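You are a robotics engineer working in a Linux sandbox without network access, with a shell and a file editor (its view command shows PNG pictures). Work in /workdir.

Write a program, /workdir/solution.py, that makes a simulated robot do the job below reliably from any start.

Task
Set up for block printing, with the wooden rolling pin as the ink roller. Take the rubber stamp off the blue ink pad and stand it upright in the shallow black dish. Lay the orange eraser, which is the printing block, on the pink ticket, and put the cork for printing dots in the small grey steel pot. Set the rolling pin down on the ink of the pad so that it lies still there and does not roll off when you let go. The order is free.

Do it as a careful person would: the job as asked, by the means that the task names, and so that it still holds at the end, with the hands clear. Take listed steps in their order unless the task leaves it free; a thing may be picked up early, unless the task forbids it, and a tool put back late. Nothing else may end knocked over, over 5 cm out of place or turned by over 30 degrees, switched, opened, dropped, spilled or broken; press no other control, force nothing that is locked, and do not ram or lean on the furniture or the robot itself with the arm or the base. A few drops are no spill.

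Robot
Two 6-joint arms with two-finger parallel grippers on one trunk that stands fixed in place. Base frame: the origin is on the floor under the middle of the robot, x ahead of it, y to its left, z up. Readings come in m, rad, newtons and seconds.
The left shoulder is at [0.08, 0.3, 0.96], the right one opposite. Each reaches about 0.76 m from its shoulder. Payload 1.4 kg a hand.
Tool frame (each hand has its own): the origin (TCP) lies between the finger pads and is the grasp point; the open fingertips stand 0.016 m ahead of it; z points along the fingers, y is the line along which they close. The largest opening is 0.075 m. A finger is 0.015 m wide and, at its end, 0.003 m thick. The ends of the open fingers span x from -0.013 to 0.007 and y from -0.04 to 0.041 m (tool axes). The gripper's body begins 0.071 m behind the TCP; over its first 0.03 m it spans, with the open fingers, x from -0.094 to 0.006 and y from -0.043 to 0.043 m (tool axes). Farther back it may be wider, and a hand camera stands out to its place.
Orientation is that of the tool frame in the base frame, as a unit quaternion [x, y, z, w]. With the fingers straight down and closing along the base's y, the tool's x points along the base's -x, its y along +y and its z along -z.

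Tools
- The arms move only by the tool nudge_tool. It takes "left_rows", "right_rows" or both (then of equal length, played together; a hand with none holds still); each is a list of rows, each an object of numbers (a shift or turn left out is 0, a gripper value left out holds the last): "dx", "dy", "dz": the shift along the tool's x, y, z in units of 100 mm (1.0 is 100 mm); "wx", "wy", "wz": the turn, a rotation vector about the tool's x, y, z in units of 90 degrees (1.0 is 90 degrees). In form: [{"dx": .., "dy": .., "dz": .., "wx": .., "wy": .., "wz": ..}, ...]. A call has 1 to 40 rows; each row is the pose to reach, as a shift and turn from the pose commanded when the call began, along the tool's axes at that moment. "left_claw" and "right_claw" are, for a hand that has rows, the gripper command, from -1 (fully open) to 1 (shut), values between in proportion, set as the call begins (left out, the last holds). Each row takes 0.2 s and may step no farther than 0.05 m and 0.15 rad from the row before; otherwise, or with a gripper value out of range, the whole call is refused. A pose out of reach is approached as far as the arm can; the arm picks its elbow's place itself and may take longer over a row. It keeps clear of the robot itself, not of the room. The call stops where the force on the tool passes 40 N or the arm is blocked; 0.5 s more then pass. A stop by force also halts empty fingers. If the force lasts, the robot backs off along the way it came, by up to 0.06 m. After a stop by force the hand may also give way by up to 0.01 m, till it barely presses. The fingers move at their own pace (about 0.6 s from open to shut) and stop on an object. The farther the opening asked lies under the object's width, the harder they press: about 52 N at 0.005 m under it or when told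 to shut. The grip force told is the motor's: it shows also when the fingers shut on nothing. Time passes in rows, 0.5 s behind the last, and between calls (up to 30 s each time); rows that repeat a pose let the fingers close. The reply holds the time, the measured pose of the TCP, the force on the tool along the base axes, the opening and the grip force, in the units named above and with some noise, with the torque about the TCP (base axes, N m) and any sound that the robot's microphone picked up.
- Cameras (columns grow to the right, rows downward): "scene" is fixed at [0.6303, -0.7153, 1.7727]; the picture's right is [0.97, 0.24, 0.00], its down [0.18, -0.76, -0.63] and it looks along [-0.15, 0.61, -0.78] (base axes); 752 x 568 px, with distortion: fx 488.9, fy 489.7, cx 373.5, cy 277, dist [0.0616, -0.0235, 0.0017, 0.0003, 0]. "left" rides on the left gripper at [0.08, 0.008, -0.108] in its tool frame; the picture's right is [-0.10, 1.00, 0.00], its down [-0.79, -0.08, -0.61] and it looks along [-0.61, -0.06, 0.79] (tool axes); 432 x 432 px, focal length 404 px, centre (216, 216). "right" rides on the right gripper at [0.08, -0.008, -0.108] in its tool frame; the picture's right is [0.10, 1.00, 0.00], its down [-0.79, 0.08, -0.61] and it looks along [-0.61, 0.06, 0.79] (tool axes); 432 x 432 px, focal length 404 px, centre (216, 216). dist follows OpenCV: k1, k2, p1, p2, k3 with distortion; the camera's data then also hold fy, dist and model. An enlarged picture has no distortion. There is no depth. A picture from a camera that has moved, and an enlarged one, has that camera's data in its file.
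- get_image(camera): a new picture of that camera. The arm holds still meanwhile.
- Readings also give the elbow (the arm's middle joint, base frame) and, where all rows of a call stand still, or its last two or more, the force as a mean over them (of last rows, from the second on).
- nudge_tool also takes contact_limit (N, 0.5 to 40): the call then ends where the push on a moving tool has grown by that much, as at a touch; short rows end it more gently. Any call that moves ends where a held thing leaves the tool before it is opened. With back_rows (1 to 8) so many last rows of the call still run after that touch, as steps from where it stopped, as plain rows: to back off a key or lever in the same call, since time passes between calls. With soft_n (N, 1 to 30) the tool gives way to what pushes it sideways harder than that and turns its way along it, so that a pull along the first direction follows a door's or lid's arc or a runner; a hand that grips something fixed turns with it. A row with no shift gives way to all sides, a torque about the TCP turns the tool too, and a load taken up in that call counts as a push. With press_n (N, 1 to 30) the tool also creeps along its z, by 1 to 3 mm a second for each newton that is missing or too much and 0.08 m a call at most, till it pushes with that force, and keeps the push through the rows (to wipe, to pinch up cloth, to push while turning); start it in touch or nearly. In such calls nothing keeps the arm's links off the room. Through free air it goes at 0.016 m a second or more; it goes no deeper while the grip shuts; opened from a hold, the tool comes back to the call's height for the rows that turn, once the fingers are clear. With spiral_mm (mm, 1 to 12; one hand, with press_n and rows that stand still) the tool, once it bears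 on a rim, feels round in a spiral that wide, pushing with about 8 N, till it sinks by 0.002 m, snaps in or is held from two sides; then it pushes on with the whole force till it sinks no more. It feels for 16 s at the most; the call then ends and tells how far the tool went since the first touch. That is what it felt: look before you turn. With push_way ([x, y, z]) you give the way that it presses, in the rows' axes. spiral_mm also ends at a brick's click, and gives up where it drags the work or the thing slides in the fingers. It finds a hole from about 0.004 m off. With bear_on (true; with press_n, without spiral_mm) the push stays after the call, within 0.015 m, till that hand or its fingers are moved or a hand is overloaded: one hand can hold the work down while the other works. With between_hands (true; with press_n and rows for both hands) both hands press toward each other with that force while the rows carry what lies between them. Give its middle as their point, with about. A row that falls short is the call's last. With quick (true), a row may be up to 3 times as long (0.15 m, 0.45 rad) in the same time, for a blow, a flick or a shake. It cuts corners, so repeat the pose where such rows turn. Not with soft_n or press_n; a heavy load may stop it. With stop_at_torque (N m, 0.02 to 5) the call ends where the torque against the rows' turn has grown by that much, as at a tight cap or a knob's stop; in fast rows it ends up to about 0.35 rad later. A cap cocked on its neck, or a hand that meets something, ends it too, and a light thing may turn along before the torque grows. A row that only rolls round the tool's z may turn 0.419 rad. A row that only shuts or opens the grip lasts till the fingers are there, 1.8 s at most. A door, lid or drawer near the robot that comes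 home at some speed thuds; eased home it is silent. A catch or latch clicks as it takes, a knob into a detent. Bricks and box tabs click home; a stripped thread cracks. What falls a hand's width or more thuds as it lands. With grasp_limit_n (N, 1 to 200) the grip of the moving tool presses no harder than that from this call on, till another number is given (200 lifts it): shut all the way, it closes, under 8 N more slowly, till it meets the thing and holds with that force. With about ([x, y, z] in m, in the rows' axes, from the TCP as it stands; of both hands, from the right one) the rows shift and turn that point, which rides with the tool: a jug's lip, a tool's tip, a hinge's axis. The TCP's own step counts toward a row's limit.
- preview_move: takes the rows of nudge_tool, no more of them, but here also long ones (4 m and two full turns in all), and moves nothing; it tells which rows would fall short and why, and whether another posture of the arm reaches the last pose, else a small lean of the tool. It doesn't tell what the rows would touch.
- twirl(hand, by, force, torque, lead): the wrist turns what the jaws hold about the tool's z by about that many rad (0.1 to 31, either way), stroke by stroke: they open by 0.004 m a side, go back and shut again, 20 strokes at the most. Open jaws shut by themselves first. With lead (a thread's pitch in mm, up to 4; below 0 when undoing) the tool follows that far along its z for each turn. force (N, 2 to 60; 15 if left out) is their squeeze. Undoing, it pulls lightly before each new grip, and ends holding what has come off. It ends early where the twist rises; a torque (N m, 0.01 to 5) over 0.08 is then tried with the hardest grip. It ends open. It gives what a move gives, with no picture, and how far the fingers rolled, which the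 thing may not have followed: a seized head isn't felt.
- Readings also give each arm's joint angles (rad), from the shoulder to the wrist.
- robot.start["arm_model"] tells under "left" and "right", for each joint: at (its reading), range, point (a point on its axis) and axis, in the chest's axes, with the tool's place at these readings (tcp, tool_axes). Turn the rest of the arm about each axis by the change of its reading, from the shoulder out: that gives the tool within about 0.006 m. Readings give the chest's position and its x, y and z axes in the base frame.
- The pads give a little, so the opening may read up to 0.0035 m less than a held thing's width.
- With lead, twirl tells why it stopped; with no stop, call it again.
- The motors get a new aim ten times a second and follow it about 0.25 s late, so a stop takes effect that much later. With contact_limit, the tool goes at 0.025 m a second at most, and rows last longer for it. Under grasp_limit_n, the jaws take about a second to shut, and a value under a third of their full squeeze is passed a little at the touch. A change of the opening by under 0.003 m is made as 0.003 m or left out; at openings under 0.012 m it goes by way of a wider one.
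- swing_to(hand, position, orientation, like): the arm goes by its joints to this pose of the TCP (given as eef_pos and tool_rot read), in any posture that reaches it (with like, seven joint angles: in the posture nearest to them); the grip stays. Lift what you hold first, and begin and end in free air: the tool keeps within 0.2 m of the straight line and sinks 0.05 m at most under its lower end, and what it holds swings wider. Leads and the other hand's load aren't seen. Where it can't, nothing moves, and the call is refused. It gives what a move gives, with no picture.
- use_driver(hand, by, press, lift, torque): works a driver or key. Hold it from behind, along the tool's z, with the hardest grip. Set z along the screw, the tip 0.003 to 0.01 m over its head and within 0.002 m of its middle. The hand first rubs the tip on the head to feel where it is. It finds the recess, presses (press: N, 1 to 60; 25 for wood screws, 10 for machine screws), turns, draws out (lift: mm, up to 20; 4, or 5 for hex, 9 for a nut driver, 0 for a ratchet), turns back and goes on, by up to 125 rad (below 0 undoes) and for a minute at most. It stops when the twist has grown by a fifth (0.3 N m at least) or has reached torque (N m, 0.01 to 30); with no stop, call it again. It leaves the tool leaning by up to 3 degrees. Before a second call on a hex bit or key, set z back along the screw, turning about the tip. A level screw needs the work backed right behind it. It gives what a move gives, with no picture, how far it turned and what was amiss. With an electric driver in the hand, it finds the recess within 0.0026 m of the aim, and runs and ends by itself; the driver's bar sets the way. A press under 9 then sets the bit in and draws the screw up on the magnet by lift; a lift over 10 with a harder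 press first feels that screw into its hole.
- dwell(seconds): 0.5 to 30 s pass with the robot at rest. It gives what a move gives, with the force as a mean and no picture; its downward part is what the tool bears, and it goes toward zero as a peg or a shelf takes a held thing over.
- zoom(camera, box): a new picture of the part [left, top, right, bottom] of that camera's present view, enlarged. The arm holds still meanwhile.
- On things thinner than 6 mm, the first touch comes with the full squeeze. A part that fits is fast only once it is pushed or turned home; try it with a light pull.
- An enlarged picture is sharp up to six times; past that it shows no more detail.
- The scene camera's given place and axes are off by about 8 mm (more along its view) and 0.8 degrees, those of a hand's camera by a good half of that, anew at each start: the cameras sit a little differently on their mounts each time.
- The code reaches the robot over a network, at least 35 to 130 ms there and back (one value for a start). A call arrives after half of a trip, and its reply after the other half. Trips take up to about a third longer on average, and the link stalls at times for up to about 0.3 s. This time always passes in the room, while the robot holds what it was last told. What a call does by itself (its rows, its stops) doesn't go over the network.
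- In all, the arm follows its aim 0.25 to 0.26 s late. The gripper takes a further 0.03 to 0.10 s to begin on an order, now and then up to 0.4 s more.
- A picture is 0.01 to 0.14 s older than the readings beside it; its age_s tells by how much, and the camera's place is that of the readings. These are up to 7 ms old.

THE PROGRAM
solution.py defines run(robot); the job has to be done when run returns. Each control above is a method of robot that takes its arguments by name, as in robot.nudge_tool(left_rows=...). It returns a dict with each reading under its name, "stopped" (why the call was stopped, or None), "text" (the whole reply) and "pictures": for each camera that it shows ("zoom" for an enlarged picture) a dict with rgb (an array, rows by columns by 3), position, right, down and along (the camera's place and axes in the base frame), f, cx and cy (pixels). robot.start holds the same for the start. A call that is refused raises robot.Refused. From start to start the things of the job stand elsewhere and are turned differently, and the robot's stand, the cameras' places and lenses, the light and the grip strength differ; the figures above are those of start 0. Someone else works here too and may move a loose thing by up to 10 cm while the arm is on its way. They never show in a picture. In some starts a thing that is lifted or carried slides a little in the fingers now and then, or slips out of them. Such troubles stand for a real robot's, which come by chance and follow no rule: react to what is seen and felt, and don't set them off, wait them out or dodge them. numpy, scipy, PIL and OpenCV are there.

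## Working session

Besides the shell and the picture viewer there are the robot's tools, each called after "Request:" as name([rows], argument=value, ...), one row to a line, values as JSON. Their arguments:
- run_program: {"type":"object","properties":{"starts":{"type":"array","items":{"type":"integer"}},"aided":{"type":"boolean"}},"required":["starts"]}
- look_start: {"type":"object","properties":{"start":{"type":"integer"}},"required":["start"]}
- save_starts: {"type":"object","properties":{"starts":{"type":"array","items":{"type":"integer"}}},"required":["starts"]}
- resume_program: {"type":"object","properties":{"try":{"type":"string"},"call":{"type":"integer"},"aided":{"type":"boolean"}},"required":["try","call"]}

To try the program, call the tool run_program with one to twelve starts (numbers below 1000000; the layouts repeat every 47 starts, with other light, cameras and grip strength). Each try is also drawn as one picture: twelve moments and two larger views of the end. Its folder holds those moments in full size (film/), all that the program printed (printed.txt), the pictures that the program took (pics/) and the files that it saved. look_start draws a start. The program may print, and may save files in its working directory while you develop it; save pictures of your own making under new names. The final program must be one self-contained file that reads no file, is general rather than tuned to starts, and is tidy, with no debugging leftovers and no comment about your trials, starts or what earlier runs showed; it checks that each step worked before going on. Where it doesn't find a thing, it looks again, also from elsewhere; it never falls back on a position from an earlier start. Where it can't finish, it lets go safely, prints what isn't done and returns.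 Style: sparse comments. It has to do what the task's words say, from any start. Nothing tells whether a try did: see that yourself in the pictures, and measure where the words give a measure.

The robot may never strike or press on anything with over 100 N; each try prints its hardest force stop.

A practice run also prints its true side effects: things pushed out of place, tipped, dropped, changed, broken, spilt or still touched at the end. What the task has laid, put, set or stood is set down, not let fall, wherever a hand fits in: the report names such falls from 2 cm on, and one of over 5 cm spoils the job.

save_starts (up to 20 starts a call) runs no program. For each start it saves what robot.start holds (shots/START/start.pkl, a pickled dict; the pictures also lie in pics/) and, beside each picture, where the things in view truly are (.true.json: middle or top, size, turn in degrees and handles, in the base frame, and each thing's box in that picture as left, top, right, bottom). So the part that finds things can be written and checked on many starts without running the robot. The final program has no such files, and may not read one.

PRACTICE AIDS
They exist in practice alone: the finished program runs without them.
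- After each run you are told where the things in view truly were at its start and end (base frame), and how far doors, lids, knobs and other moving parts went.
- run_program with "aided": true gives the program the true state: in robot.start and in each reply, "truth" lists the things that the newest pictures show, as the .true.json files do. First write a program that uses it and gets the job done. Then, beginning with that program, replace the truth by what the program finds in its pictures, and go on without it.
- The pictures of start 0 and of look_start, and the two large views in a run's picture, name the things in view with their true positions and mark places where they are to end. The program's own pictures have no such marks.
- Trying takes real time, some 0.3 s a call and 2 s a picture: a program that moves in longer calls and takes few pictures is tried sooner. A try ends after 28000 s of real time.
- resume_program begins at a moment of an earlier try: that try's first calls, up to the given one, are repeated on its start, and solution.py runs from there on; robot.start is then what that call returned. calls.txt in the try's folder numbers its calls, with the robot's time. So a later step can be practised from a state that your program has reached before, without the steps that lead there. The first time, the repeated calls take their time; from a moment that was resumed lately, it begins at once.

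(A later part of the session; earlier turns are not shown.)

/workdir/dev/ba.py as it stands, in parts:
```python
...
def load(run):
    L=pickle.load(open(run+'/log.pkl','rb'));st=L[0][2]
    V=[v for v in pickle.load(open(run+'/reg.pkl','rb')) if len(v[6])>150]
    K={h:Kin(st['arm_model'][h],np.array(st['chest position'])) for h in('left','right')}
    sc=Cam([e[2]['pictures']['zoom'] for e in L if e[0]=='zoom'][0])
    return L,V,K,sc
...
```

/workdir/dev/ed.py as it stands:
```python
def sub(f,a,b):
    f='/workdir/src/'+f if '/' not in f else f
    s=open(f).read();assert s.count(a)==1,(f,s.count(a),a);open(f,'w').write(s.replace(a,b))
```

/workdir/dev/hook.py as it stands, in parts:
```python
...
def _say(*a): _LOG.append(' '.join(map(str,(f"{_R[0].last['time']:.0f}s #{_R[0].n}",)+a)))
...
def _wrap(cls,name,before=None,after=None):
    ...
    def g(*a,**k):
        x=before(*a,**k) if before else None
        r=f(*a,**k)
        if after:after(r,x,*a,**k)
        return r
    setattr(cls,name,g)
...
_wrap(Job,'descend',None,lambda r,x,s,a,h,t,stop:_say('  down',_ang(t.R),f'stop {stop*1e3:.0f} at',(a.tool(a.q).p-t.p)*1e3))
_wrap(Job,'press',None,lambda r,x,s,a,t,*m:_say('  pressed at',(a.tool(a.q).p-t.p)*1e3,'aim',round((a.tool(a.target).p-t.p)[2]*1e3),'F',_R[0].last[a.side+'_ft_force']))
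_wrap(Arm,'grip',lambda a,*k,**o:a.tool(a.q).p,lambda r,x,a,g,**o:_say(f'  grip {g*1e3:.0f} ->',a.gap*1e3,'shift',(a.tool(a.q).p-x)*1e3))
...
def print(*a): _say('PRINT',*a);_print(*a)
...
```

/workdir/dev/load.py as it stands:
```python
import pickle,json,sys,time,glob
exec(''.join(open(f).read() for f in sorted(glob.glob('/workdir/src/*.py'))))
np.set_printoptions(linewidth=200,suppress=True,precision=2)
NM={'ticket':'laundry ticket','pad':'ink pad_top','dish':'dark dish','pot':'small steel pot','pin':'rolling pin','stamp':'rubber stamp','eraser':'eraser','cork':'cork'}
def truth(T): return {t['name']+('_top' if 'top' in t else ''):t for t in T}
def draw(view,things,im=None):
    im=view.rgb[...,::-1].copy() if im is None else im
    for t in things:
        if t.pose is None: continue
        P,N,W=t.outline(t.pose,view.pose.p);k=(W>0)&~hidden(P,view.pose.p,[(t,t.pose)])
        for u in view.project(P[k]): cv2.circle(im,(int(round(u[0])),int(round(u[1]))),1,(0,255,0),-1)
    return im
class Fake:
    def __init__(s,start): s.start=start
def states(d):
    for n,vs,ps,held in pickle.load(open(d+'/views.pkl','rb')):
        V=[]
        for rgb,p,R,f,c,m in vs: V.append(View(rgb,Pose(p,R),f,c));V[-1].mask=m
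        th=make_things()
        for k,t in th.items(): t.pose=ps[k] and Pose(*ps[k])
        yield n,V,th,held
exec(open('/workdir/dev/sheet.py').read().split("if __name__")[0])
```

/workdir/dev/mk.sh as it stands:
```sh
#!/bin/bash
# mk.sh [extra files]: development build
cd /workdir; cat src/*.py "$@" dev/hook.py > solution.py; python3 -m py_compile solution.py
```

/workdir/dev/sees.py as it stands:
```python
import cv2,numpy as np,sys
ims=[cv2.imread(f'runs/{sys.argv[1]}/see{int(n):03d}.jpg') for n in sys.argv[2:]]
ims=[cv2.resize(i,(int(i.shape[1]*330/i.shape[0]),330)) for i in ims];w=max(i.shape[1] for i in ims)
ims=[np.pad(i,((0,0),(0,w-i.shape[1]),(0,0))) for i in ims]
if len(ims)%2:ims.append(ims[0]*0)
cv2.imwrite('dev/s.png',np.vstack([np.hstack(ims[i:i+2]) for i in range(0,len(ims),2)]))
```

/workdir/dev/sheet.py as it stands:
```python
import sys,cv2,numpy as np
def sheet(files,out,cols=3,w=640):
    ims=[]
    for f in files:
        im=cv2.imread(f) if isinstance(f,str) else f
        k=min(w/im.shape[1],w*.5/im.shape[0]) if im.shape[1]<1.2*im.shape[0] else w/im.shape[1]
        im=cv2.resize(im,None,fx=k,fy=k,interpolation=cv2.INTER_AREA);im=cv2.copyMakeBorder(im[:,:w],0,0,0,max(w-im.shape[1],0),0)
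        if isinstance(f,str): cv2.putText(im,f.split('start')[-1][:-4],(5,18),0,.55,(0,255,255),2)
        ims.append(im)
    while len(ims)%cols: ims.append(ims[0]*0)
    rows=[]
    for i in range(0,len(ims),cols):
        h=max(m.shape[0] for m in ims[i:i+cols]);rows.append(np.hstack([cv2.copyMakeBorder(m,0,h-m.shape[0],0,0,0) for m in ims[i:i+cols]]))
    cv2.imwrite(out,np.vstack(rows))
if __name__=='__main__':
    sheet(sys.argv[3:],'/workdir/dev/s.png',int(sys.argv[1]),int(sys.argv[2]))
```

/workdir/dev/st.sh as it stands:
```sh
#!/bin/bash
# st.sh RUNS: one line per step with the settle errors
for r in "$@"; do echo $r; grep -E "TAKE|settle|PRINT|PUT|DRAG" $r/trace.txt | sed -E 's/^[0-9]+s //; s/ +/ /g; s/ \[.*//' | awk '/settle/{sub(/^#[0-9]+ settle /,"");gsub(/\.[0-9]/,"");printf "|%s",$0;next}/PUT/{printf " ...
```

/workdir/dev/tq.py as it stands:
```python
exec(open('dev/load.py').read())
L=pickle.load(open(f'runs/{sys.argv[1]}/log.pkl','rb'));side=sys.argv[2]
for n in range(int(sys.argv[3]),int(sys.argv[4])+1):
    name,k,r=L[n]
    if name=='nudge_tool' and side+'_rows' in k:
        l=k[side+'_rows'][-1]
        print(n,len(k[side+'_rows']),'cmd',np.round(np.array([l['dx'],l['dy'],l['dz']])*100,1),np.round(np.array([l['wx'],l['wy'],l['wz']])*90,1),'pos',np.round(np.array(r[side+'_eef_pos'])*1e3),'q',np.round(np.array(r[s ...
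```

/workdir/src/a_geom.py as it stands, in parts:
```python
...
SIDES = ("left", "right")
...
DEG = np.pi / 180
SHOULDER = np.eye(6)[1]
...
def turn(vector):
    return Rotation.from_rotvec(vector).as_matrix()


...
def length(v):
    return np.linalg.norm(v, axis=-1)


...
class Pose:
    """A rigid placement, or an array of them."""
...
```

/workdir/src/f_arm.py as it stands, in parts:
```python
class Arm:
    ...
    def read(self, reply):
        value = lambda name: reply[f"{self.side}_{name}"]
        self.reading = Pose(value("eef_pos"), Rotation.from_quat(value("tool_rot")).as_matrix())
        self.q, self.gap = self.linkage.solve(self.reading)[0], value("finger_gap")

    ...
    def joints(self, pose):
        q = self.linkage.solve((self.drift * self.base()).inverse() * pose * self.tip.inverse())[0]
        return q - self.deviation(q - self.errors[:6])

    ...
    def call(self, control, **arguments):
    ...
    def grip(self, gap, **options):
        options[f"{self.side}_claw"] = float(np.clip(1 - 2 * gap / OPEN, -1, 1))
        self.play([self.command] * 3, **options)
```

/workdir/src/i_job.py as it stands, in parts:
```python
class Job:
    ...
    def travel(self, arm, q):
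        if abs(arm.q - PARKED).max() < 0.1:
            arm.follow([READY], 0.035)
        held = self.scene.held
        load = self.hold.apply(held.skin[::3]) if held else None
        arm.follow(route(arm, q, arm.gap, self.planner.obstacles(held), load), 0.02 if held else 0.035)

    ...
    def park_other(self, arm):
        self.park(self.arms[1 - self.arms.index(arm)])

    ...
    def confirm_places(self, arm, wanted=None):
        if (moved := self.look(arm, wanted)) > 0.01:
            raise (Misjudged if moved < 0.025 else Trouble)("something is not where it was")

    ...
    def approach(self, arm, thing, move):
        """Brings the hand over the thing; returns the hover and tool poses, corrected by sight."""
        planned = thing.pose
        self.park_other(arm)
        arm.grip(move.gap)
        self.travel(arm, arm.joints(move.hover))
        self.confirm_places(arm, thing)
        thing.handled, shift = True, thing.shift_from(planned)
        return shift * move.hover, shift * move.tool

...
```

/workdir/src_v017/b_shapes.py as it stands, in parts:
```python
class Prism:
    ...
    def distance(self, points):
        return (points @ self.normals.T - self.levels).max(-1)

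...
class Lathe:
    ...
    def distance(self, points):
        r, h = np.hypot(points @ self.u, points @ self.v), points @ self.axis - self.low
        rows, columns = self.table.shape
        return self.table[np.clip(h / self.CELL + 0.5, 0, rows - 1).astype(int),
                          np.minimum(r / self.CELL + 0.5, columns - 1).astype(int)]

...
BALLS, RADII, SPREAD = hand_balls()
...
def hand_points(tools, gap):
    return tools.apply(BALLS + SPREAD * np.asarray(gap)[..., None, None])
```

Request:
run_program(starts=[191,193,195,203,214,192,217,233])

```text
start 191: the program ran to its end; ended at 233 s after 102 calls; force stops 0; side effects: cork o1 is still touched; picture: runs/020_start191/film.png
truly, at the start (base frame, m): rubber stamp middle [0.514, -0.139, 0.963], turned -90.0 degrees; dark dish middle [0.629, -0.391, 0.926], turned -51.0 degrees; eraser middle [0.552, 0.158, 0.916], turned 49.0 degrees; laundry ticket middle [0.654, 0.166, 0.911], turned -122.0 degrees; cork middle [0.613, -0.019, 0.921], turned 135.0 degrees; small steel pot middle [0.453, 0.275, 0.943], turned -32.0 degrees; rolling pin middle [0.413, -0.128, 0.938], turned -90.0 degrees; ink pad top [0.514, -0.139, 0.924], turned -90.0 degrees; ink pad middle [0.55, -0.139, 0.918], turned -90.0 degrees
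truly, at the end (base frame, m): rubber stamp middle [0.629, -0.393, 0.953], turned -90.0 degrees; dark dish middle [0.63, -0.391, 0.926], turned -51.0 degrees; eraser middle [0.552, 0.158, 0.916], turned 49.0 degrees; laundry ticket middle [0.654, 0.166, 0.911], turned -122.0 degrees; cork middle [0.618, -0.022, 0.92], turned 135.0 degrees; small steel pot middle [0.453, 0.275, 0.943], turned -32.0 degrees; rolling pin middle [0.413, -0.128, 0.938], turned -90.0 degrees; ink pad top [0.514, -0.139, 0.924], turned -90.0 degrees; ink pad middle [0.55, -0.139, 0.918], turned -90.0 degrees; lunch plate middle [0.86, 0.0, 0.922], turned -90.0 degrees; marker pen middle [0.8, -0.249, 0.919], turned -90.0 degrees
CRASH TypeError("<lambda>() got an unexpected keyword argument 'early'") ['run:1779', 'work:1766', 'bring:1730', 'drag:1617', 'g:1808']
real 294 cpu 40 sim 232.7 calls 102

start 193: the program ran to its end; ended at 216 s after 101 calls; force stops 0; side effects: cork o1 is still touched; picture: runs/020_start193/film.png
truly, at the start (base frame, m): rubber stamp middle [0.514, -0.127, 0.963], turned -90.0 degrees; dark dish middle [0.557, -0.356, 0.926], turned -101.0 degrees; eraser middle [0.581, 0.089, 0.916], turned 119.0 degrees; laundry ticket middle [0.665, 0.164, 0.911], turned -177.0 degrees; cork middle [0.63, -0.022, 0.921], turned -11.0 degrees; small steel pot middle [0.507, 0.288, 0.943], turned 137.0 degrees; rolling pin middle [0.425, -0.127, 0.938], turned -90.0 degrees; ink pad top [0.514, -0.127, 0.924], turned -90.0 degrees; ink pad middle [0.55, -0.127, 0.918], turned -90.0 degrees; cupboard door middle [0.427, -0.145, 0.51], turned to 0.0 degrees (shut 0.0, open 94.0)
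truly, at the end (base frame, m): rubber stamp middle [0.557, -0.359, 0.953], turned -130.0 degrees; dark dish middle [0.557, -0.356, 0.926], turned -101.0 degrees; eraser middle [0.581, 0.089, 0.916], turned 119.0 degrees; laundry ticket middle [0.665, 0.164, 0.911], turned -177.0 degrees; cork middle [0.635, -0.023, 0.92], turned -11.0 degrees; small steel pot middle [0.507, 0.288, 0.943], turned 137.0 degrees; rolling pin middle [0.425, -0.127, 0.938], turned -90.0 degrees; ink pad middle [0.55, -0.127, 0.918], turned -90.0 degrees; lunch plate middle [0.86, 0.0, 0.922], turned -90.0 degrees; marker pen middle [0.8, -0.237, 0.919], turned -90.0 degrees
truly, parts that move: cupboard door turns from 0 (shut) to 94 (open) degrees: 0 at the start, 0 to 0 on the way, 0 at the end
CRASH TypeError("<lambda>() got an unexpected keyword argument 'early'") ['run:1779', 'work:1766', 'bring:1730', 'drag:1617', 'g:1808']
real 295 cpu 34 sim 216.1 calls 101

start 195: the program ran to its end; ended at 293 s after 143 calls; force stops 0; side effects: none; picture: runs/020_start195/film.png
truly, at the start (base frame, m): rubber stamp middle [0.514, -0.11, 0.963], turned -90.0 degrees; dark dish middle [0.635, -0.318, 0.926], turned 149.0 degrees; eraser middle [0.521, 0.105, 0.916], turned 70.0 degrees; laundry ticket middle [0.585, 0.289, 0.911], turned -33.0 degrees; cork middle [0.618, -0.003, 0.921], turned -51.0 degrees; small steel pot middle [0.437, 0.251, 0.943], turned 8.0 degrees; rolling pin middle [0.425, -0.11, 0.938], turned -90.0 degrees; ink pad top [0.514, -0.11, 0.924], turned -90.0 degrees; ink pad middle [0.55, -0.11, 0.918], turned -90.0 degrees; cupboard door middle [0.427, -0.095, 0.51], turned to 0.0 degrees (shut 0.0, open 94.0)
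truly, at the end (base frame, m): rubber stamp middle [0.638, -0.318, 0.953], turned -73.0 degrees; dark dish middle [0.638, -0.318, 0.926], turned 148.0 degrees; eraser middle [0.521, 0.105, 0.916], turned 70.0 degrees; laundry ticket middle [0.585, 0.289, 0.911], turned -33.0 degrees; cork middle [0.427, 0.258, 0.925], turned -120.0 degrees; small steel pot middle [0.437, 0.251, 0.943], turned 8.0 degrees; rolling pin middle [0.425, -0.11, 0.938], turned -90.0 degrees; ink pad top [0.514, -0.11, 0.924], turned -90.0 degrees; ink pad middle [0.55, -0.11, 0.918], turned -90.0 degrees; lunch plate middle [0.86, 0.05, 0.922], turned -90.0 degrees; marker pen middle [0.8, -0.22, 0.919], turned -90.0 degrees
truly, parts that move: cupboard door turns from 0 (shut) to 94 (open) degrees: 0 at the start, 0 to 0 on the way, 0 at the end
CRASH TypeError("<lambda>() got an unexpected keyword argument 'early'") ['work:1766', 'bring:1735', 'g:1807', 'take:1629', 'g:1808']
real 350 cpu 40 sim 293.1 calls 143

start 203: the program ran to its end; ended at 208 s after 97 calls; force stops 0; side effects: cork o1 is still touched; picture: runs/020_start203/film.png
truly, at the start (base frame, m): rubber stamp middle [0.514, -0.157, 0.963], turned -90.0 degrees; dark dish middle [0.57, -0.317, 0.926], turned -90.0 degrees; eraser middle [0.666, 0.149, 0.916], turned 104.0 degrees; laundry ticket middle [0.557, 0.063, 0.911], turned 4.0 degrees; cork middle [0.655, -0.053, 0.921], turned -130.0 degrees; small steel pot middle [0.468, 0.176, 0.943], turned 3.0 degrees; rolling pin middle [0.419, -0.153, 0.938], turned -86.0 degrees; ink pad top [0.514, -0.157, 0.924], turned -90.0 degrees; ink pad middle [0.55, -0.157, 0.918], turned -90.0 degrees
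truly, at the end (base frame, m): rubber stamp middle [0.573, -0.319, 0.953], turned -92.0 degrees; dark dish middle [0.572, -0.317, 0.926], turned -90.0 degrees; eraser middle [0.666, 0.149, 0.916], turned 104.0 degrees; laundry ticket middle [0.557, 0.063, 0.911], turned 4.0 degrees; cork middle [0.655, -0.053, 0.921], turned -130.0 degrees; small steel pot middle [0.468, 0.176, 0.943], turned 3.0 degrees; rolling pin middle [0.419, -0.153, 0.938], turned -86.0 degrees; ink pad top [0.514, -0.157, 0.924], turned -90.0 degrees; ink pad middle [0.55, -0.157, 0.918], turned -90.0 degrees; marker pen middle [0.8, -0.267, 0.919], turned -90.0 degrees; lunch plate middle [0.86, 0.1, 0.922], turned -90.0 degrees
CRASH TypeError("<lambda>() got an unexpected keyword argument 'early'") ['run:1779', 'work:1766', 'bring:1730', 'drag:1617', 'g:1808']
real 281 cpu 31 sim 207.8 calls 97

start 214: the program ran to its end; ended at 213 s after 99 calls; force stops 0; side effects: cork o1 is still touched; picture: runs/020_start214/film.png
truly, at the start (base frame, m): rubber stamp middle [0.589, -0.14, 0.963], turned -90.0 degrees; dark dish middle [0.668, -0.316, 0.926], turned -173.0 degrees; eraser middle [0.703, -0.022, 0.916], turned -59.0 degrees; laundry ticket middle [0.641, 0.232, 0.911], turned 1.0 degrees; cork middle [0.587, -0.03, 0.921], turned 147.0 degrees; small steel pot middle [0.445, 0.164, 0.943], turned -34.0 degrees; rolling pin middle [0.5, -0.14, 0.938], turned -90.0 degrees; ink pad top [0.589, -0.14, 0.924], turned -90.0 degrees; ink pad middle [0.625, -0.14, 0.918], turned -90.0 degrees; cupboard door middle [0.427, -0.095, 0.51], turned to 0.0 degrees (shut 0.0, open 94.0)
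truly, at the end (base frame, m): rubber stamp middle [0.672, -0.316, 0.953], turned -59.0 degrees; dark dish middle [0.67, -0.316, 0.926], turned -173.0 degrees; eraser middle [0.703, -0.022, 0.916], turned -59.0 degrees; laundry ticket middle [0.641, 0.232, 0.911], turned 1.0 degrees; cork middle [0.592, -0.033, 0.92], turned 147.0 degrees; small steel pot middle [0.445, 0.164, 0.943], turned -34.0 degrees; rolling pin middle [0.5, -0.14, 0.938], turned -90.0 degrees; ink pad top [0.589, -0.14, 0.924], turned -90.0 degrees; ink pad middle [0.625, -0.14, 0.918], turned -90.0 degrees; lunch plate middle [0.86, 0.05, 0.922], turned -90.0 degrees; marker pen middle [0.875, -0.25, 0.919], turned -90.0 degrees
truly, parts that move: cupboard door turns from 0 (shut) to 94 (open) degrees: 0 at the start, 0 to 0 on the way, 0 at the end
CRASH TypeError("<lambda>() got an unexpected keyword argument 'early'") ['run:1779', 'work:1766', 'bring:1730', 'drag:1617', 'g:1808']
real 293 cpu 35 sim 213.4 calls 99

start 192: the program ran to its end; ended at 292 s after 139 calls; force stops 0; side effects: eraser is still touched; picture: runs/020_start192/film.png
truly, at the start (base frame, m): rubber stamp middle [0.514, -0.118, 0.963], turned -90.0 degrees; dark dish middle [0.674, -0.313, 0.926], turned 67.0 degrees; eraser middle [0.742, 0.158, 0.916], turned 5.0 degrees; laundry ticket middle [0.592, 0.195, 0.911], turned -75.0 degrees; cork middle [0.404, 0.061, 0.921], turned 51.0 degrees; small steel pot middle [0.488, 0.244, 0.943], turned -102.0 degrees; rolling pin middle [0.416, -0.235, 0.938], turned -94.0 degrees; ink pad top [0.514, -0.118, 0.924], turned -90.0 degrees
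truly, at the end (base frame, m): rubber stamp middle [0.674, -0.311, 0.953], turned -71.0 degrees; dark dish middle [0.675, -0.313, 0.926], turned 66.0 degrees; eraser middle [0.743, 0.158, 0.916], turned 5.0 degrees; laundry ticket middle [0.592, 0.195, 0.911], turned -75.0 degrees; small steel pot middle [0.488, 0.244, 0.943], turned -102.0 degrees; rolling pin middle [0.416, -0.235, 0.938], turned -94.0 degrees; ink pad top [0.514, -0.118, 0.924], turned -90.0 degrees; lunch plate middle [0.86, 0.0, 0.922], turned -90.0 degrees; ink pad middle [0.55, -0.118, 0.918], turned -90.0 degrees; marker pen middle [0.8, -0.228, 0.919], turned -90.0 degrees; tap lever middle [0.928, 0.56, 0.982], turned to 0.0 degrees (shut 0.0, open 40.0)
truly, parts that move: tap lever turns from 0 (shut) to 40 (open) degrees: 0 at the start, 0 to 0 on the way, 0 at the end
CRASH TypeError("<lambda>() got an unexpected keyword argument 'early'") ['run:1779', 'work:1766', 'bring:1730', 'drag:1617', 'g:1808']
real 386 cpu 41 sim 292.3 calls 139

start 217: the program ran to its end; ended at 370 s after 161 calls; force stops 0; side effects: eraser is still touched; picture: runs/020_start217/film.png
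truly, at the start (base frame, m): rubber stamp middle [0.514, -0.137, 0.963], turned -90.0 degrees; dark dish middle [0.674, -0.313, 0.926], turned 75.0 degrees; eraser middle [0.664, 0.113, 0.916], turned -101.0 degrees; laundry ticket middle [0.665, 0.242, 0.911], turned -49.0 degrees; cork middle [0.498, -0.012, 0.921], turned 15.0 degrees; small steel pot middle [0.551, 0.101, 0.943], turned 154.0 degrees; rolling pin middle [0.425, -0.137, 0.938], turned -90.0 degrees; ink pad top [0.514, -0.137, 0.924], turned -90.0 degrees; ink pad middle [0.55, -0.137, 0.918], turned -90.0 degrees; cupboard door middle [0.427, -0.045, 0.51], turned to 0.0 degrees (shut 0.0, open 94.0)
truly, at the end (base frame, m): rubber stamp middle [0.68, -0.316, 0.953], turned -62.0 degrees; dark dish middle [0.674, -0.313, 0.926], turned 75.0 degrees; eraser middle [0.669, 0.111, 0.916], turned -101.0 degrees; laundry ticket middle [0.665, 0.242, 0.911], turned -49.0 degrees; cork middle [0.503, 0.08, 0.924], turned -4.0 degrees; small steel pot middle [0.507, 0.077, 0.943], turned 156.0 degrees; rolling pin middle [0.425, -0.137, 0.938], turned -90.0 degrees; ink pad top [0.514, -0.137, 0.924], turned -90.0 degrees; lunch plate middle [0.86, 0.1, 0.922], turned -90.0 degrees; ink pad middle [0.55, -0.137, 0.918], turned -90.0 degrees; marker pen middle [0.8, -0.247, 0.919], turned -90.0 degrees
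truly, parts that move: cupboard door turns from 0 (shut) to 94 (open) degrees: 0 at the start, 0 to 0 on the way, 0 at the end
something is not where it was
CRASH TypeError("<lambda>() got an unexpected keyword argument 'early'") ['run:1779', 'work:1766', 'bring:1730', 'drag:1617', 'g:1808']
real 451 cpu 58 sim 369.4 calls 161

start 233: the program ran to its end; ended at 303 s after 144 calls; force stops 0; side effects: eraser is still touched; picture: runs/020_start233/film.png
truly, at the start (base frame, m): rubber stamp middle [0.514, -0.159, 0.963], turned -90.0 degrees; dark dish middle [0.572, -0.311, 0.926], turned -2.0 degrees; eraser middle [0.753, -0.048, 0.916], turned 7.0 degrees; laundry ticket middle [0.636, 0.238, 0.911], turned -86.0 degrees; cork middle [0.561, -0.022, 0.921], turned 73.0 degrees; small steel pot middle [0.479, 0.256, 0.943], turned 177.0 degrees; rolling pin middle [0.41, -0.215, 0.938], turned 94.0 degrees; ink pad top [0.514, -0.159, 0.924], turned -90.0 degrees; ink pad middle [0.55, -0.159, 0.918], turned -90.0 degrees
truly, at the end (base frame, m): rubber stamp middle [0.571, -0.31, 0.953], turned -61.0 degrees; dark dish middle [0.572, -0.311, 0.926], turned -2.0 degrees; eraser middle [0.755, -0.048, 0.916], turned 7.0 degrees; laundry ticket middle [0.636, 0.238, 0.911], turned -86.0 degrees; cork middle [0.474, 0.265, 0.924], turned 16.0 degrees; small steel pot middle [0.479, 0.256, 0.943], turned 177.0 degrees; rolling pin middle [0.41, -0.215, 0.938], turned 94.0 degrees; ink pad top [0.514, -0.159, 0.924], turned -90.0 degrees; lunch plate middle [0.86, 0.1, 0.922], turned -90.0 degrees; marker pen middle [0.8, -0.269, 0.919], turned -90.0 degrees; ink pad middle [0.55, -0.159, 0.918], turned -90.0 degrees
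CRASH TypeError("<lambda>() got an unexpected keyword argument 'early'") ['run:1779', 'work:1766', 'bring:1730', 'drag:1617', 'g:1808']
real 370 cpu 38 sim 303.3 calls 144
```

```bash
cd /workdir; python3 - <<'E'
exec(open('dev/ed.py').read())
sub('dev/hook.py','''        x=before(*a,**k) if before else None
        r=f(*a,**k)
        if after:after(r,x,*a,**k)
''','''        x=None
        try:x=before(*a,**k) if before else None
        except Exception as e:_say('HOOK',name,repr(e))
        r=f(*a,**k)
        try:after and after(r,x,*a,**k)
        except Exception as e:_say('HOOK',name,repr(e))
''')
sub('dev/hook.py',"lambda r,x,s,a,t,*m:_say('  pressed","lambda r,x,s,a,t,*m,**k:_say('  pressed")
E
bash dev/mk.sh; awk -F'#' '{split($2,a," "); if (a[1]>=80) print}' runs/020_start217/trace.txt | grep -v ' reg \|settle\|grip' | cut -c1-150 | sed -E 's/ +/ /g'
```

```text
184s #85 see tic 0.99/1.0>0.99 pad 0.78/1.0>0.78 dis 0.65/1.0>0.69 pot 0.81/1.0>0.81 pin 0.73/1.0>0.73 sta 0.76/1.0>0.75 era 0.72/1.0>0.79 cor 0.63/
184s #85 TAKE cork left 0.9/3.1 h-74 l-4 t40 [502.3 1.3 927.8] gap 39
212s #90 see tic 0.99/0.6 pad 0.38/0.9>0.38 dis 0.80/0.4 pot 0.22/1.0>0.62 pin 0.75/0.3 sta 0.82/0.3 era 0.78/1.0 cor 0.21/0.6>0.38 moved inf LOST 
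212s #90 PRINT something is not where it was
224s #96 see tic 0.99/1.0>0.99 pad 0.78/1.0>0.77 dis 0.67/1.0>0.66 pot 0.79/1.0>0.79 pin 0.73/1.0>0.73 sta 0.76/1.0>0.74 era 0.82/1.0>0.84 cor 0.52/
240s #100 PEEK [510.6 83. 960. ] True
240s #100 see pad 0.91/0.2 pot 0.80/0.9>0.79 pin 0.79/0.3 moved 1 LOST ['cork']
244s #102 PEEK [480. 0. 910.] True
257s #105 TAKE cork left 1.7/3.3 h-79 l12 t25 [502. -6.1 931.2] gap 38
275s #110 see cor 0.67/1.0>0.67 tic 0.99/0.5 pad 0.66/1.3 dis 0.69/0.5 pot 0.62/1.2 pin 0.58/0.6 sta 0.85/0.3 era 0.80/1.0 moved 0 
280s #114 see tic 0.98/0.5 pad 0.57/1.2 dis 0.69/0.4 pot 0.56/1.0>0.57 pin 0.56/0.5 sta 0.83/0.4 era 0.80/1.0 cor 0.54/0.7 moved 2 
285s #117 down h-79 l12 t25 stop 2 at [-1.9 0.1 1.8]
290s #120 PUT onto_goal
298s #124 see cor 0.34/0.8>0.50 tic 0.94/1.3 pad 0.75/0.4 pot 0.68/1.6>0.68 pin 0.69/0.4 era 0.75/1.6 moved 2 
303s #128 see cor 0.28/0.6>0.46 tic 0.94/1.3 pad 0.77/0.3 pot 0.64/1.6 pin 0.64/0.3 era 0.68/1.4 moved 0 
310s #132 down h-4 l0 t24 stop 0 at [ 0.3 -0.6 2.6]
323s #137 PEEK [510.9 83. 960. ] True
323s #137 see pad 0.77/0.2 pot 0.80/0.8>0.83 pin 0.71/0.2 moved 0 LOST ['cork']
336s #144 see tic 0.99/1.0>0.99 pad 0.78/1.0>0.77 dis 0.66/1.0>0.66 pot 0.80/1.0>0.80 pin 0.73/1.0>0.73 sta 0.76/1.0>0.75 era 0.82/1.0>0.83 moved 0 
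336s #144 DRAG eraser left 1.4 h90 l-35 t-0 [659.7 128.2 936. ] [-43.5 11.6 0. ]
353s #149 see tic 0.98/1.0 era 0.79/1.5>0.79 moved 3 
358s #153 see tic 0.97/1.0 era 0.76/1.1 moved 0 
364s #158 down h87 l-35 t0 stop 5 at [-3.3 0.4 1.8]
```

```bash
cd /workdir; python3 dev/sees.py 020_start217 85 90 96 110; python3 dev/tq.py 020_start217 left 86 92 | sed -E 's/ +/ /g; s/cmd.*pos/pos/'; python3 dev/tq.py 019_start170 left 86 92 | sed -E 's/ +/ /g; s/cmd.*pos/pos/'
```

```text
86 3 pos [ 108. 586. 1274.] q [-80.5 -15.2 0. 63.9 68.1 90. -0.4] F [ 1. -0. 0.] 
87 21 pos [ 355. 301. 1270.] q [ -0.1 -13.9 0. 63.3 68.5 90.2 0.2] F [-1. 1. -2.] 
88 22 pos [504. -5. 969.] q [ 28.1 44.8 0. 49.5 57.2 59.5 -38.6] F [-6. 4. -2.] 
91 23 pos [ 350. 300. 1273.] q [ 0.1 -14.7 0. 63.3 68.8 90.2 -0.1] F [ 0. 1. -4.] 
92 21 pos [ 111. 590. 1270.] q [-80.4 -14.2 0. 63.4 68.4 89.4 0.1] F [0. 0. 1.] 
86 3 pos [ 109. 584. 1276.] q [-80.2 -14.8 0. 62.7 69.1 90. -0.2] F [-1. -1. -2.] 
87 21 pos [ 354. 299. 1270.] q [ 0.4 -13.9 0. 63.1 68.8 90.5 0.3] F [0. 0. 1.] 
88 22 pos [494. -9. 970.] q [ 29.2 36.9 0. 64.3 45.3 61.1 -37.3] F [0. 1. 1.] 
91 3 pos [494. -10. 970.] q [ 29.3 36.9 0. 64.3 45.3 60.5 -37.6] F [-4. 2. -0.] 
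92 7 pos [495. -14. 951.] q [ 29.5 37.3 0. 67.9 40.7 60.5 -37.4] F [ 2. -0. 1.] 
```

View /workdir/dev/s.png

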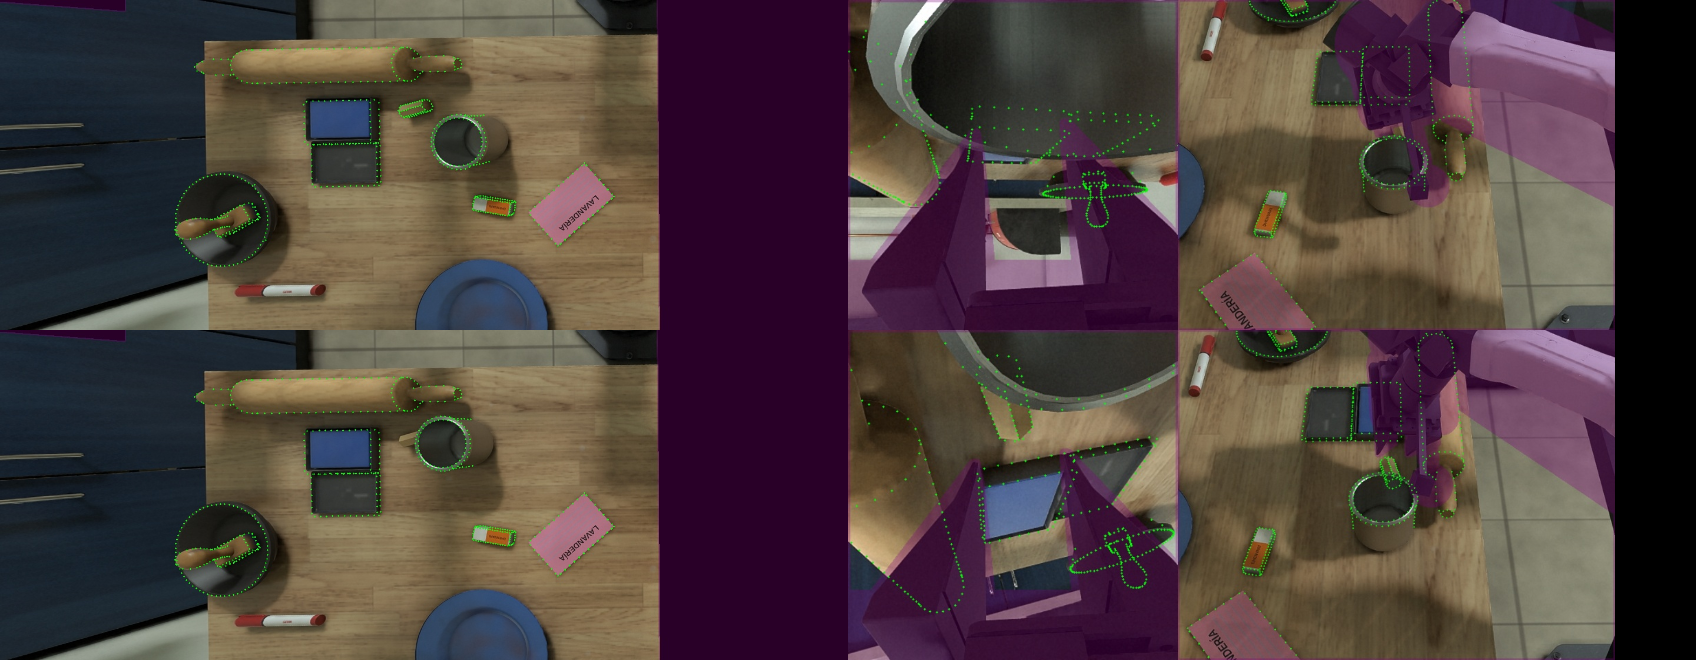

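```bash
cd /workdir; cat > dev/tpath.py <<'E'
# tpath.py RUN side stateN call...: clearance of the commanded rows to the things as seen at stateN
exec(open('dev/load.py').read())
d='runs/'+sys.argv[1];side=sys.argv[2];L=pickle.load(open(d+'/log.pkl','rb'));th=[t for k,V,t,h in states(d) if k==int(sys.argv[3])][0]
for n,(name,k,r) in enumerate(L):
    if name=='swing_to' and k['hand']==side:cmd=Pose(k['position'],Rotation.from_quat(k['orientation']).as_matrix())
    elif name=='nudge_tool' and side+'_rows' in k:
        P=[cmd*Pose(np.array([l['dx'],l['dy'],l['dz']])*.1,turn(np.array([l['wx'],l['wy'],l['wz']])*90*DEG)) for l in k[side+'_rows']];cmd=P[-1]
        if str(n) in sys.argv[4:]:
            for p in P:
                pts=hand_points(p,r[side+'_finger_gap']);D={m:t.distance(pts)-RADII for m,t in th.items() if t.pose and m!='ticket'};m=min(D,key=lambda m:D[m].min())
                if D[m].min()<.05:print(n,np.round(p.p*1e3),'cam',np.round(pts[-1]*1e3),m,round(D[m].min()*1e3),'ball',D[m].argmin())
E
python3 dev/tpath.py 020_start217 left 85 88; grep -h "sound\|heard" runs/020_start217/calls.txt | head -3; python3 - <<'E'
import pickle
L=pickle.load(open('/workdir/runs/020_start217/log.pkl','rb'));print(L[88][2]['text'][:600])
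E
```

```text
time: 212.2
left_eef_pos: [0.5037, -0.0053, 0.9691]
left_tool_rot: [0.568, 0.746, -0.232, 0.26]
left_ft_force: [-6.1, 3.7, -2.2]
left_ft_torque: [0.01, -0.03, 0.04]
left_finger_gap: 0.039
left_gripper_force: 0.1
left_joint angles: [0.49, 0.782, 0.0, 0.864, 0.998, 1.038, -0.674]
left_elbow: [0.2423, 0.2031, 1.1469]
right_eef_pos: [0.1104, -0.5868, 1.274]
right_tool_rot: [0.548, 0.655, -0.334, 0.399]
right_ft_force: [0.2, 1.3, -0.8]
right_ft_torque: [-0.04, 0.01, -0.01]
right_finger_gap: 0.0441
right_gripper_force: 0.1
right_joint angles: [-1.4, -0.253, 0.0, 1.1, 1.199, 1.567, -0.003]
right_elboTraceback (most recent call last):
  File "/workdir/dev/tpath.py", line 7, in <module>
    P=[cmd*Pose(np.array([l['dx'],l['dy'],l['dz']])*.1,turn(np.array([l['wx'],l['wy'],l['wz']])*90*DEG)) for l in k[side+'_rows']];cmd=P[-1]
       ^^^
NameError: name 'cmd' is not defined. Did you forget to import 'cmd'?
```

```bash
cd /workdir; sed -i "s/^for n,(name,k,r) in enumerate(L):/cmd=Pose()\nfor n,(name,k,r) in enumerate(L):/" dev/tpath.py; python3 dev/tpath.py 020_start217 left 85 88
```

```text
88 [ 360.  298. 1267.] cam [ 212.  300. 1246.] dish 49 ball 53
88 [ 367.  294. 1265.] cam [ 219.  299. 1245.] dish 49 ball 53
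88 [ 378.  286. 1258.] cam [ 230.  299. 1241.] dish 49 ball 53
88 [ 400.  269. 1244.] cam [ 254.  296. 1233.] dish 49 ball 53
88 [ 423.  249. 1227.] cam [ 279.  290. 1223.] dish 49 ball 53
88 [ 443.  227. 1208.] cam [ 304.  283. 1210.] dish 49 ball 53
88 [ 460.  204. 1188.] cam [ 329.  274. 1196.] dish 49 ball 53
88 [ 475.  181. 1166.] cam [ 351.  263. 1179.] dish 49 ball 53
88 [ 488.  157. 1144.] cam [ 373.  251. 1161.] dish 49 ball 53
88 [ 497.  132. 1121.] cam [ 393.  237. 1142.] pot 47 ball 46
88 [ 504.  108. 1096.] cam [ 411.  221. 1121.] pot 43 ball 46
88 [ 509.   84. 1071.] cam [ 427.  205. 1099.] pot 34 ball 53
88 [ 511.   60. 1046.] cam [ 441.  188. 1076.] pot 29 ball 53
88 [ 510.   36. 1020.] cam [ 452.  170. 1051.] pot 29 ball 53
88 [508.  19. 999.] cam [ 460.  157. 1031.] pot 30 ball 54
88 [506.   8. 987.] cam [ 464.  148. 1019.] pot 30 ball 55
88 [505.   2. 979.] cam [ 466.  142. 1011.] pot 30 ball 55
88 [504.  -3. 973.] cam [ 468.  139. 1006.] pin 29 ball 0
88 [503.  -5. 970.] cam [ 468.  137. 1003.] pin 27 ball 0
88 [503.  -7. 968.] cam [ 469.  135. 1001.] cork 26 ball 1
88 [502.  -8. 967.] cam [ 469.  134. 1000.] cork 24 ball 1
88 [502.  -8. 966.] cam [469. 134. 999.] cork 24 ball 1
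```

```bash
cd /workdir; cat > /tmp/t.py <<'E'
exec(open('dev/load.py').read())
for d in sorted(glob.glob('runs/*')):
    try:L=pickle.load(open(d+'/log.pkl','rb'))
    except Exception:continue
    if 'truth' not in L[0][2]:continue
    last={};pos=None;prevpos=None
    for n,x in enumerate(L):
        r=x[2]
        if 'left_eef_pos' in r and x[0]!='get_image':prevpos,pos=pos,np.array([r['left_eef_pos'],r['right_eef_pos']])
        for k,t in truth(r.get('truth',[])).items():
            if 'centre' not in t:continue
            c=np.array(t['centre'])
            if k in last and .035<length(c-last[k][0])<.115 and abs(c[2]-last[k][0][2])<.002 and prevpos is not None:
                da,db=length(prevpos-last[k][0]).min(),length(pos-last[k][0]).min()
                if da>.06:print(d[5:],last[k][1],n,k,'by',np.round((c-last[k][0])[:2]*1e3),f'hand {da:.2f}>{db:.2f}','z',round(prevpos[length(pos-c).argmin()][2],2),round(pos[length(pos-c).argmin()][2],2),'gap',[r.get(s+'_finger_gap') for s in SIDES])
            last[k]=(c,n)
E
python3 /tmp/t.py | head -30
```

```text
012_start5 121 122 eraser by [-16.  51.] hand 0.47>0.06 z 1.27 0.98 gap [0.0421, 0.0442]
013_start111 129 130 eraser by [-59.  53.] hand 0.50>0.06 z 1.27 0.97 gap [0.0522, 0.0441]
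013_start112 140 141 eraser by [-75. -30.] hand 0.48>0.06 z 1.27 0.97 gap [0.0422, 0.044]
015_start48 290 291 eraser by [-59.  24.] hand 0.38>0.05 z 1.27 0.97 gap [0.0423, 0.0548]
017_start58 423 424 dark dish by [ 18. -44.] hand 0.10>0.07 z 0.99 0.97 gap [0.0, 0.0629]
017_start58 424 425 dark dish by [ 1. 78.] hand 0.11>0.16 z 0.97 1.0 gap [0.0, 0.0627]
017_start63 108 109 small steel pot by [-35.  92.] hand 0.10>0.09 z 1.05 1.03 gap [0.075, 0.0]
```

```bash
cd /workdir; python3 - <<'E'
exec(open('dev/ed.py').read())
sub('src/i_job.py','''        planned = thing.pose
        self.park_other(arm)
        arm.grip(move.gap)
        self.travel(arm, arm.joints(move.hover))
        self.confirm_places(arm, thing)
''','''        planned, q = thing.pose, arm.joints(move.hover)
        self.park_other(arm)
        arm.grip(move.gap)
        self.travel(arm, q - 0.13 * SHOULDER)
        self.confirm_places(arm)
        self.travel(arm, q)
        self.confirm_places(arm, thing)
''')
E
bash dev/mk.sh
```

```text
(no output)
```

Request:
run_program(starts=[240,264])

```text
start 240: the program ran to its end; ended at 557 s after 284 calls; force stops 0; side effects: none; picture: runs/021_start240/film.png
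truly, at the start (base frame, m): rubber stamp middle [0.514, -0.127, 0.963], turned -90.0 degrees; dark dish middle [0.557, -0.356, 0.926], turned -101.0 degrees; eraser middle [0.581, 0.089, 0.916], turned 119.0 degrees; laundry ticket middle [0.665, 0.164, 0.911], turned -177.0 degrees; cork middle [0.63, -0.022, 0.921], turned -11.0 degrees; small steel pot middle [0.507, 0.288, 0.943], turned 137.0 degrees; rolling pin middle [0.425, -0.127, 0.938], turned -90.0 degrees; ink pad top [0.514, -0.127, 0.924], turned -90.0 degrees; ink pad middle [0.55, -0.127, 0.918], turned -90.0 degrees; cupboard door middle [0.427, -0.145, 0.51], turned to 0.0 degrees (shut 0.0, open 94.0)
truly, at the end (base frame, m): rubber stamp middle [0.558, -0.359, 0.953], turned -140.0 degrees; dark dish middle [0.557, -0.356, 0.926], turned -101.0 degrees; eraser middle [0.675, 0.164, 0.918], turned 164.0 degrees; laundry ticket middle [0.666, 0.165, 0.911], turned -177.0 degrees; cork middle [0.496, 0.288, 0.924], turned 111.0 degrees; small steel pot middle [0.507, 0.288, 0.943], turned 137.0 degrees; rolling pin middle [0.516, -0.133, 0.954], turned -106.0 degrees
truly, parts that move: cupboard door turns from 0 (shut) to 94 (open) degrees: 0 at the start, 0 to 0 on the way, 0 at the end
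real 726 cpu 86 sim 556.2 calls 284

start 264: the program ran to its end; ended at 509 s after 260 calls; force stops 0; side effects: none; picture: runs/021_start264/film.png
truly, at the start (base frame, m): rubber stamp middle [0.514, -0.137, 0.963], turned -90.0 degrees; dark dish middle [0.674, -0.313, 0.926], turned 75.0 degrees; eraser middle [0.664, 0.113, 0.916], turned -101.0 degrees; laundry ticket middle [0.665, 0.242, 0.911], turned -49.0 degrees; cork middle [0.498, -0.012, 0.921], turned 15.0 degrees; small steel pot middle [0.551, 0.101, 0.943], turned 154.0 degrees; rolling pin middle [0.425, -0.137, 0.938], turned -90.0 degrees; ink pad top [0.514, -0.137, 0.924], turned -90.0 degrees; ink pad middle [0.55, -0.137, 0.918], turned -90.0 degrees; cupboard door middle [0.427, -0.045, 0.51], turned to 0.0 degrees (shut 0.0, open 94.0)
truly, at the end (base frame, m): rubber stamp middle [0.679, -0.316, 0.953], turned -61.0 degrees; dark dish middle [0.674, -0.313, 0.926], turned 75.0 degrees; eraser middle [0.667, 0.242, 0.918], turned -15.0 degrees; laundry ticket middle [0.665, 0.242, 0.911], turned -49.0 degrees; cork middle [0.547, 0.093, 0.924], turned 45.0 degrees; small steel pot middle [0.551, 0.101, 0.943], turned 154.0 degrees; rolling pin middle [0.509, -0.158, 0.954], turned -90.0 degrees
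truly, parts that move: cupboard door turns from 0 (shut) to 94 (open) degrees: 0 at the start, 0 to 0 on the way, 0 at the end
real 667 cpu 72 sim 508.6 calls 260
```

```bash
cd /workdir; ls; wc -l src/*.py; ls runs | tail -5; bash dev/st.sh runs/021*
```

```text
__pycache__
dev
pics
runs
shots
solution.py
src
src_v013
src_v017
start0
tab.py
  108 src/a_geom.py
  217 src/b_shapes.py
  288 src/c_vision.py
   63 src/d_kin.py
  114 src/e_grain.py
  162 src/f_arm.py
  314 src/g_plan.py
  213 src/h_scene.py
  305 src/i_job.py
 1784 total
020_start214
020_start217
020_start233
021_start240
021_start264
runs/021_start240

#48 TAKE stamp right 0.3/0.3 h31 l0 t25 |0|1|1|2 0|2 PUT|1|1|1|2 3 6
#86 DRAG cork right 1.9 h135 l-35 t-10 |1|1|3 2|3 5 0
#117 DRAG cork right 1.8 h135 l-35 t-10 |2|2|1|2 2 1
#145 TAKE cork left 5.0/5.5 h-85 l20 t50 |1|1|1|2 0|11 1 PUT|7 1|5 2|4 1|0
#188 TAKE eraser left 0.9/1.1 h-55 l0 t40 |3 0|1|3 4|2 2 1|1 PUT|2|5 5|2 1|3 4 4
#233 TAKE pin right 0.3/1.1 h91 l0 t25 |2|2|2|3 3 0|9 5 PUT|3 7 2|0|1|3 3 2
runs/021_start264

#49 TAKE stamp right 1.2/1.2 h-29 l0 t50 |1|0|1|2 3 2|0 PUT|3|6 5|1|2 2 3
#90 TAKE cork left 0.9/3.2 h-74 l-4 t40 |2|2 1|1|0|0 PUT|5 3 2|3 5|4 4|3 0
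#132 DRAG eraser left 3.7 h60 l-40 t0 |1|2|1|3 2 2
#159 TAKE eraser left 3.3/3.3 h-79 l5 t42 |3 2|3 1|2|4 2 1|3 PUT|6 3 2|3 3|0|2 3 1
#206 TAKE pin right 0.3/0.6 h-89 l7 t-20 |1|1|2 2|2 1|26 7 PUT|2|0|1|3 3 3
```

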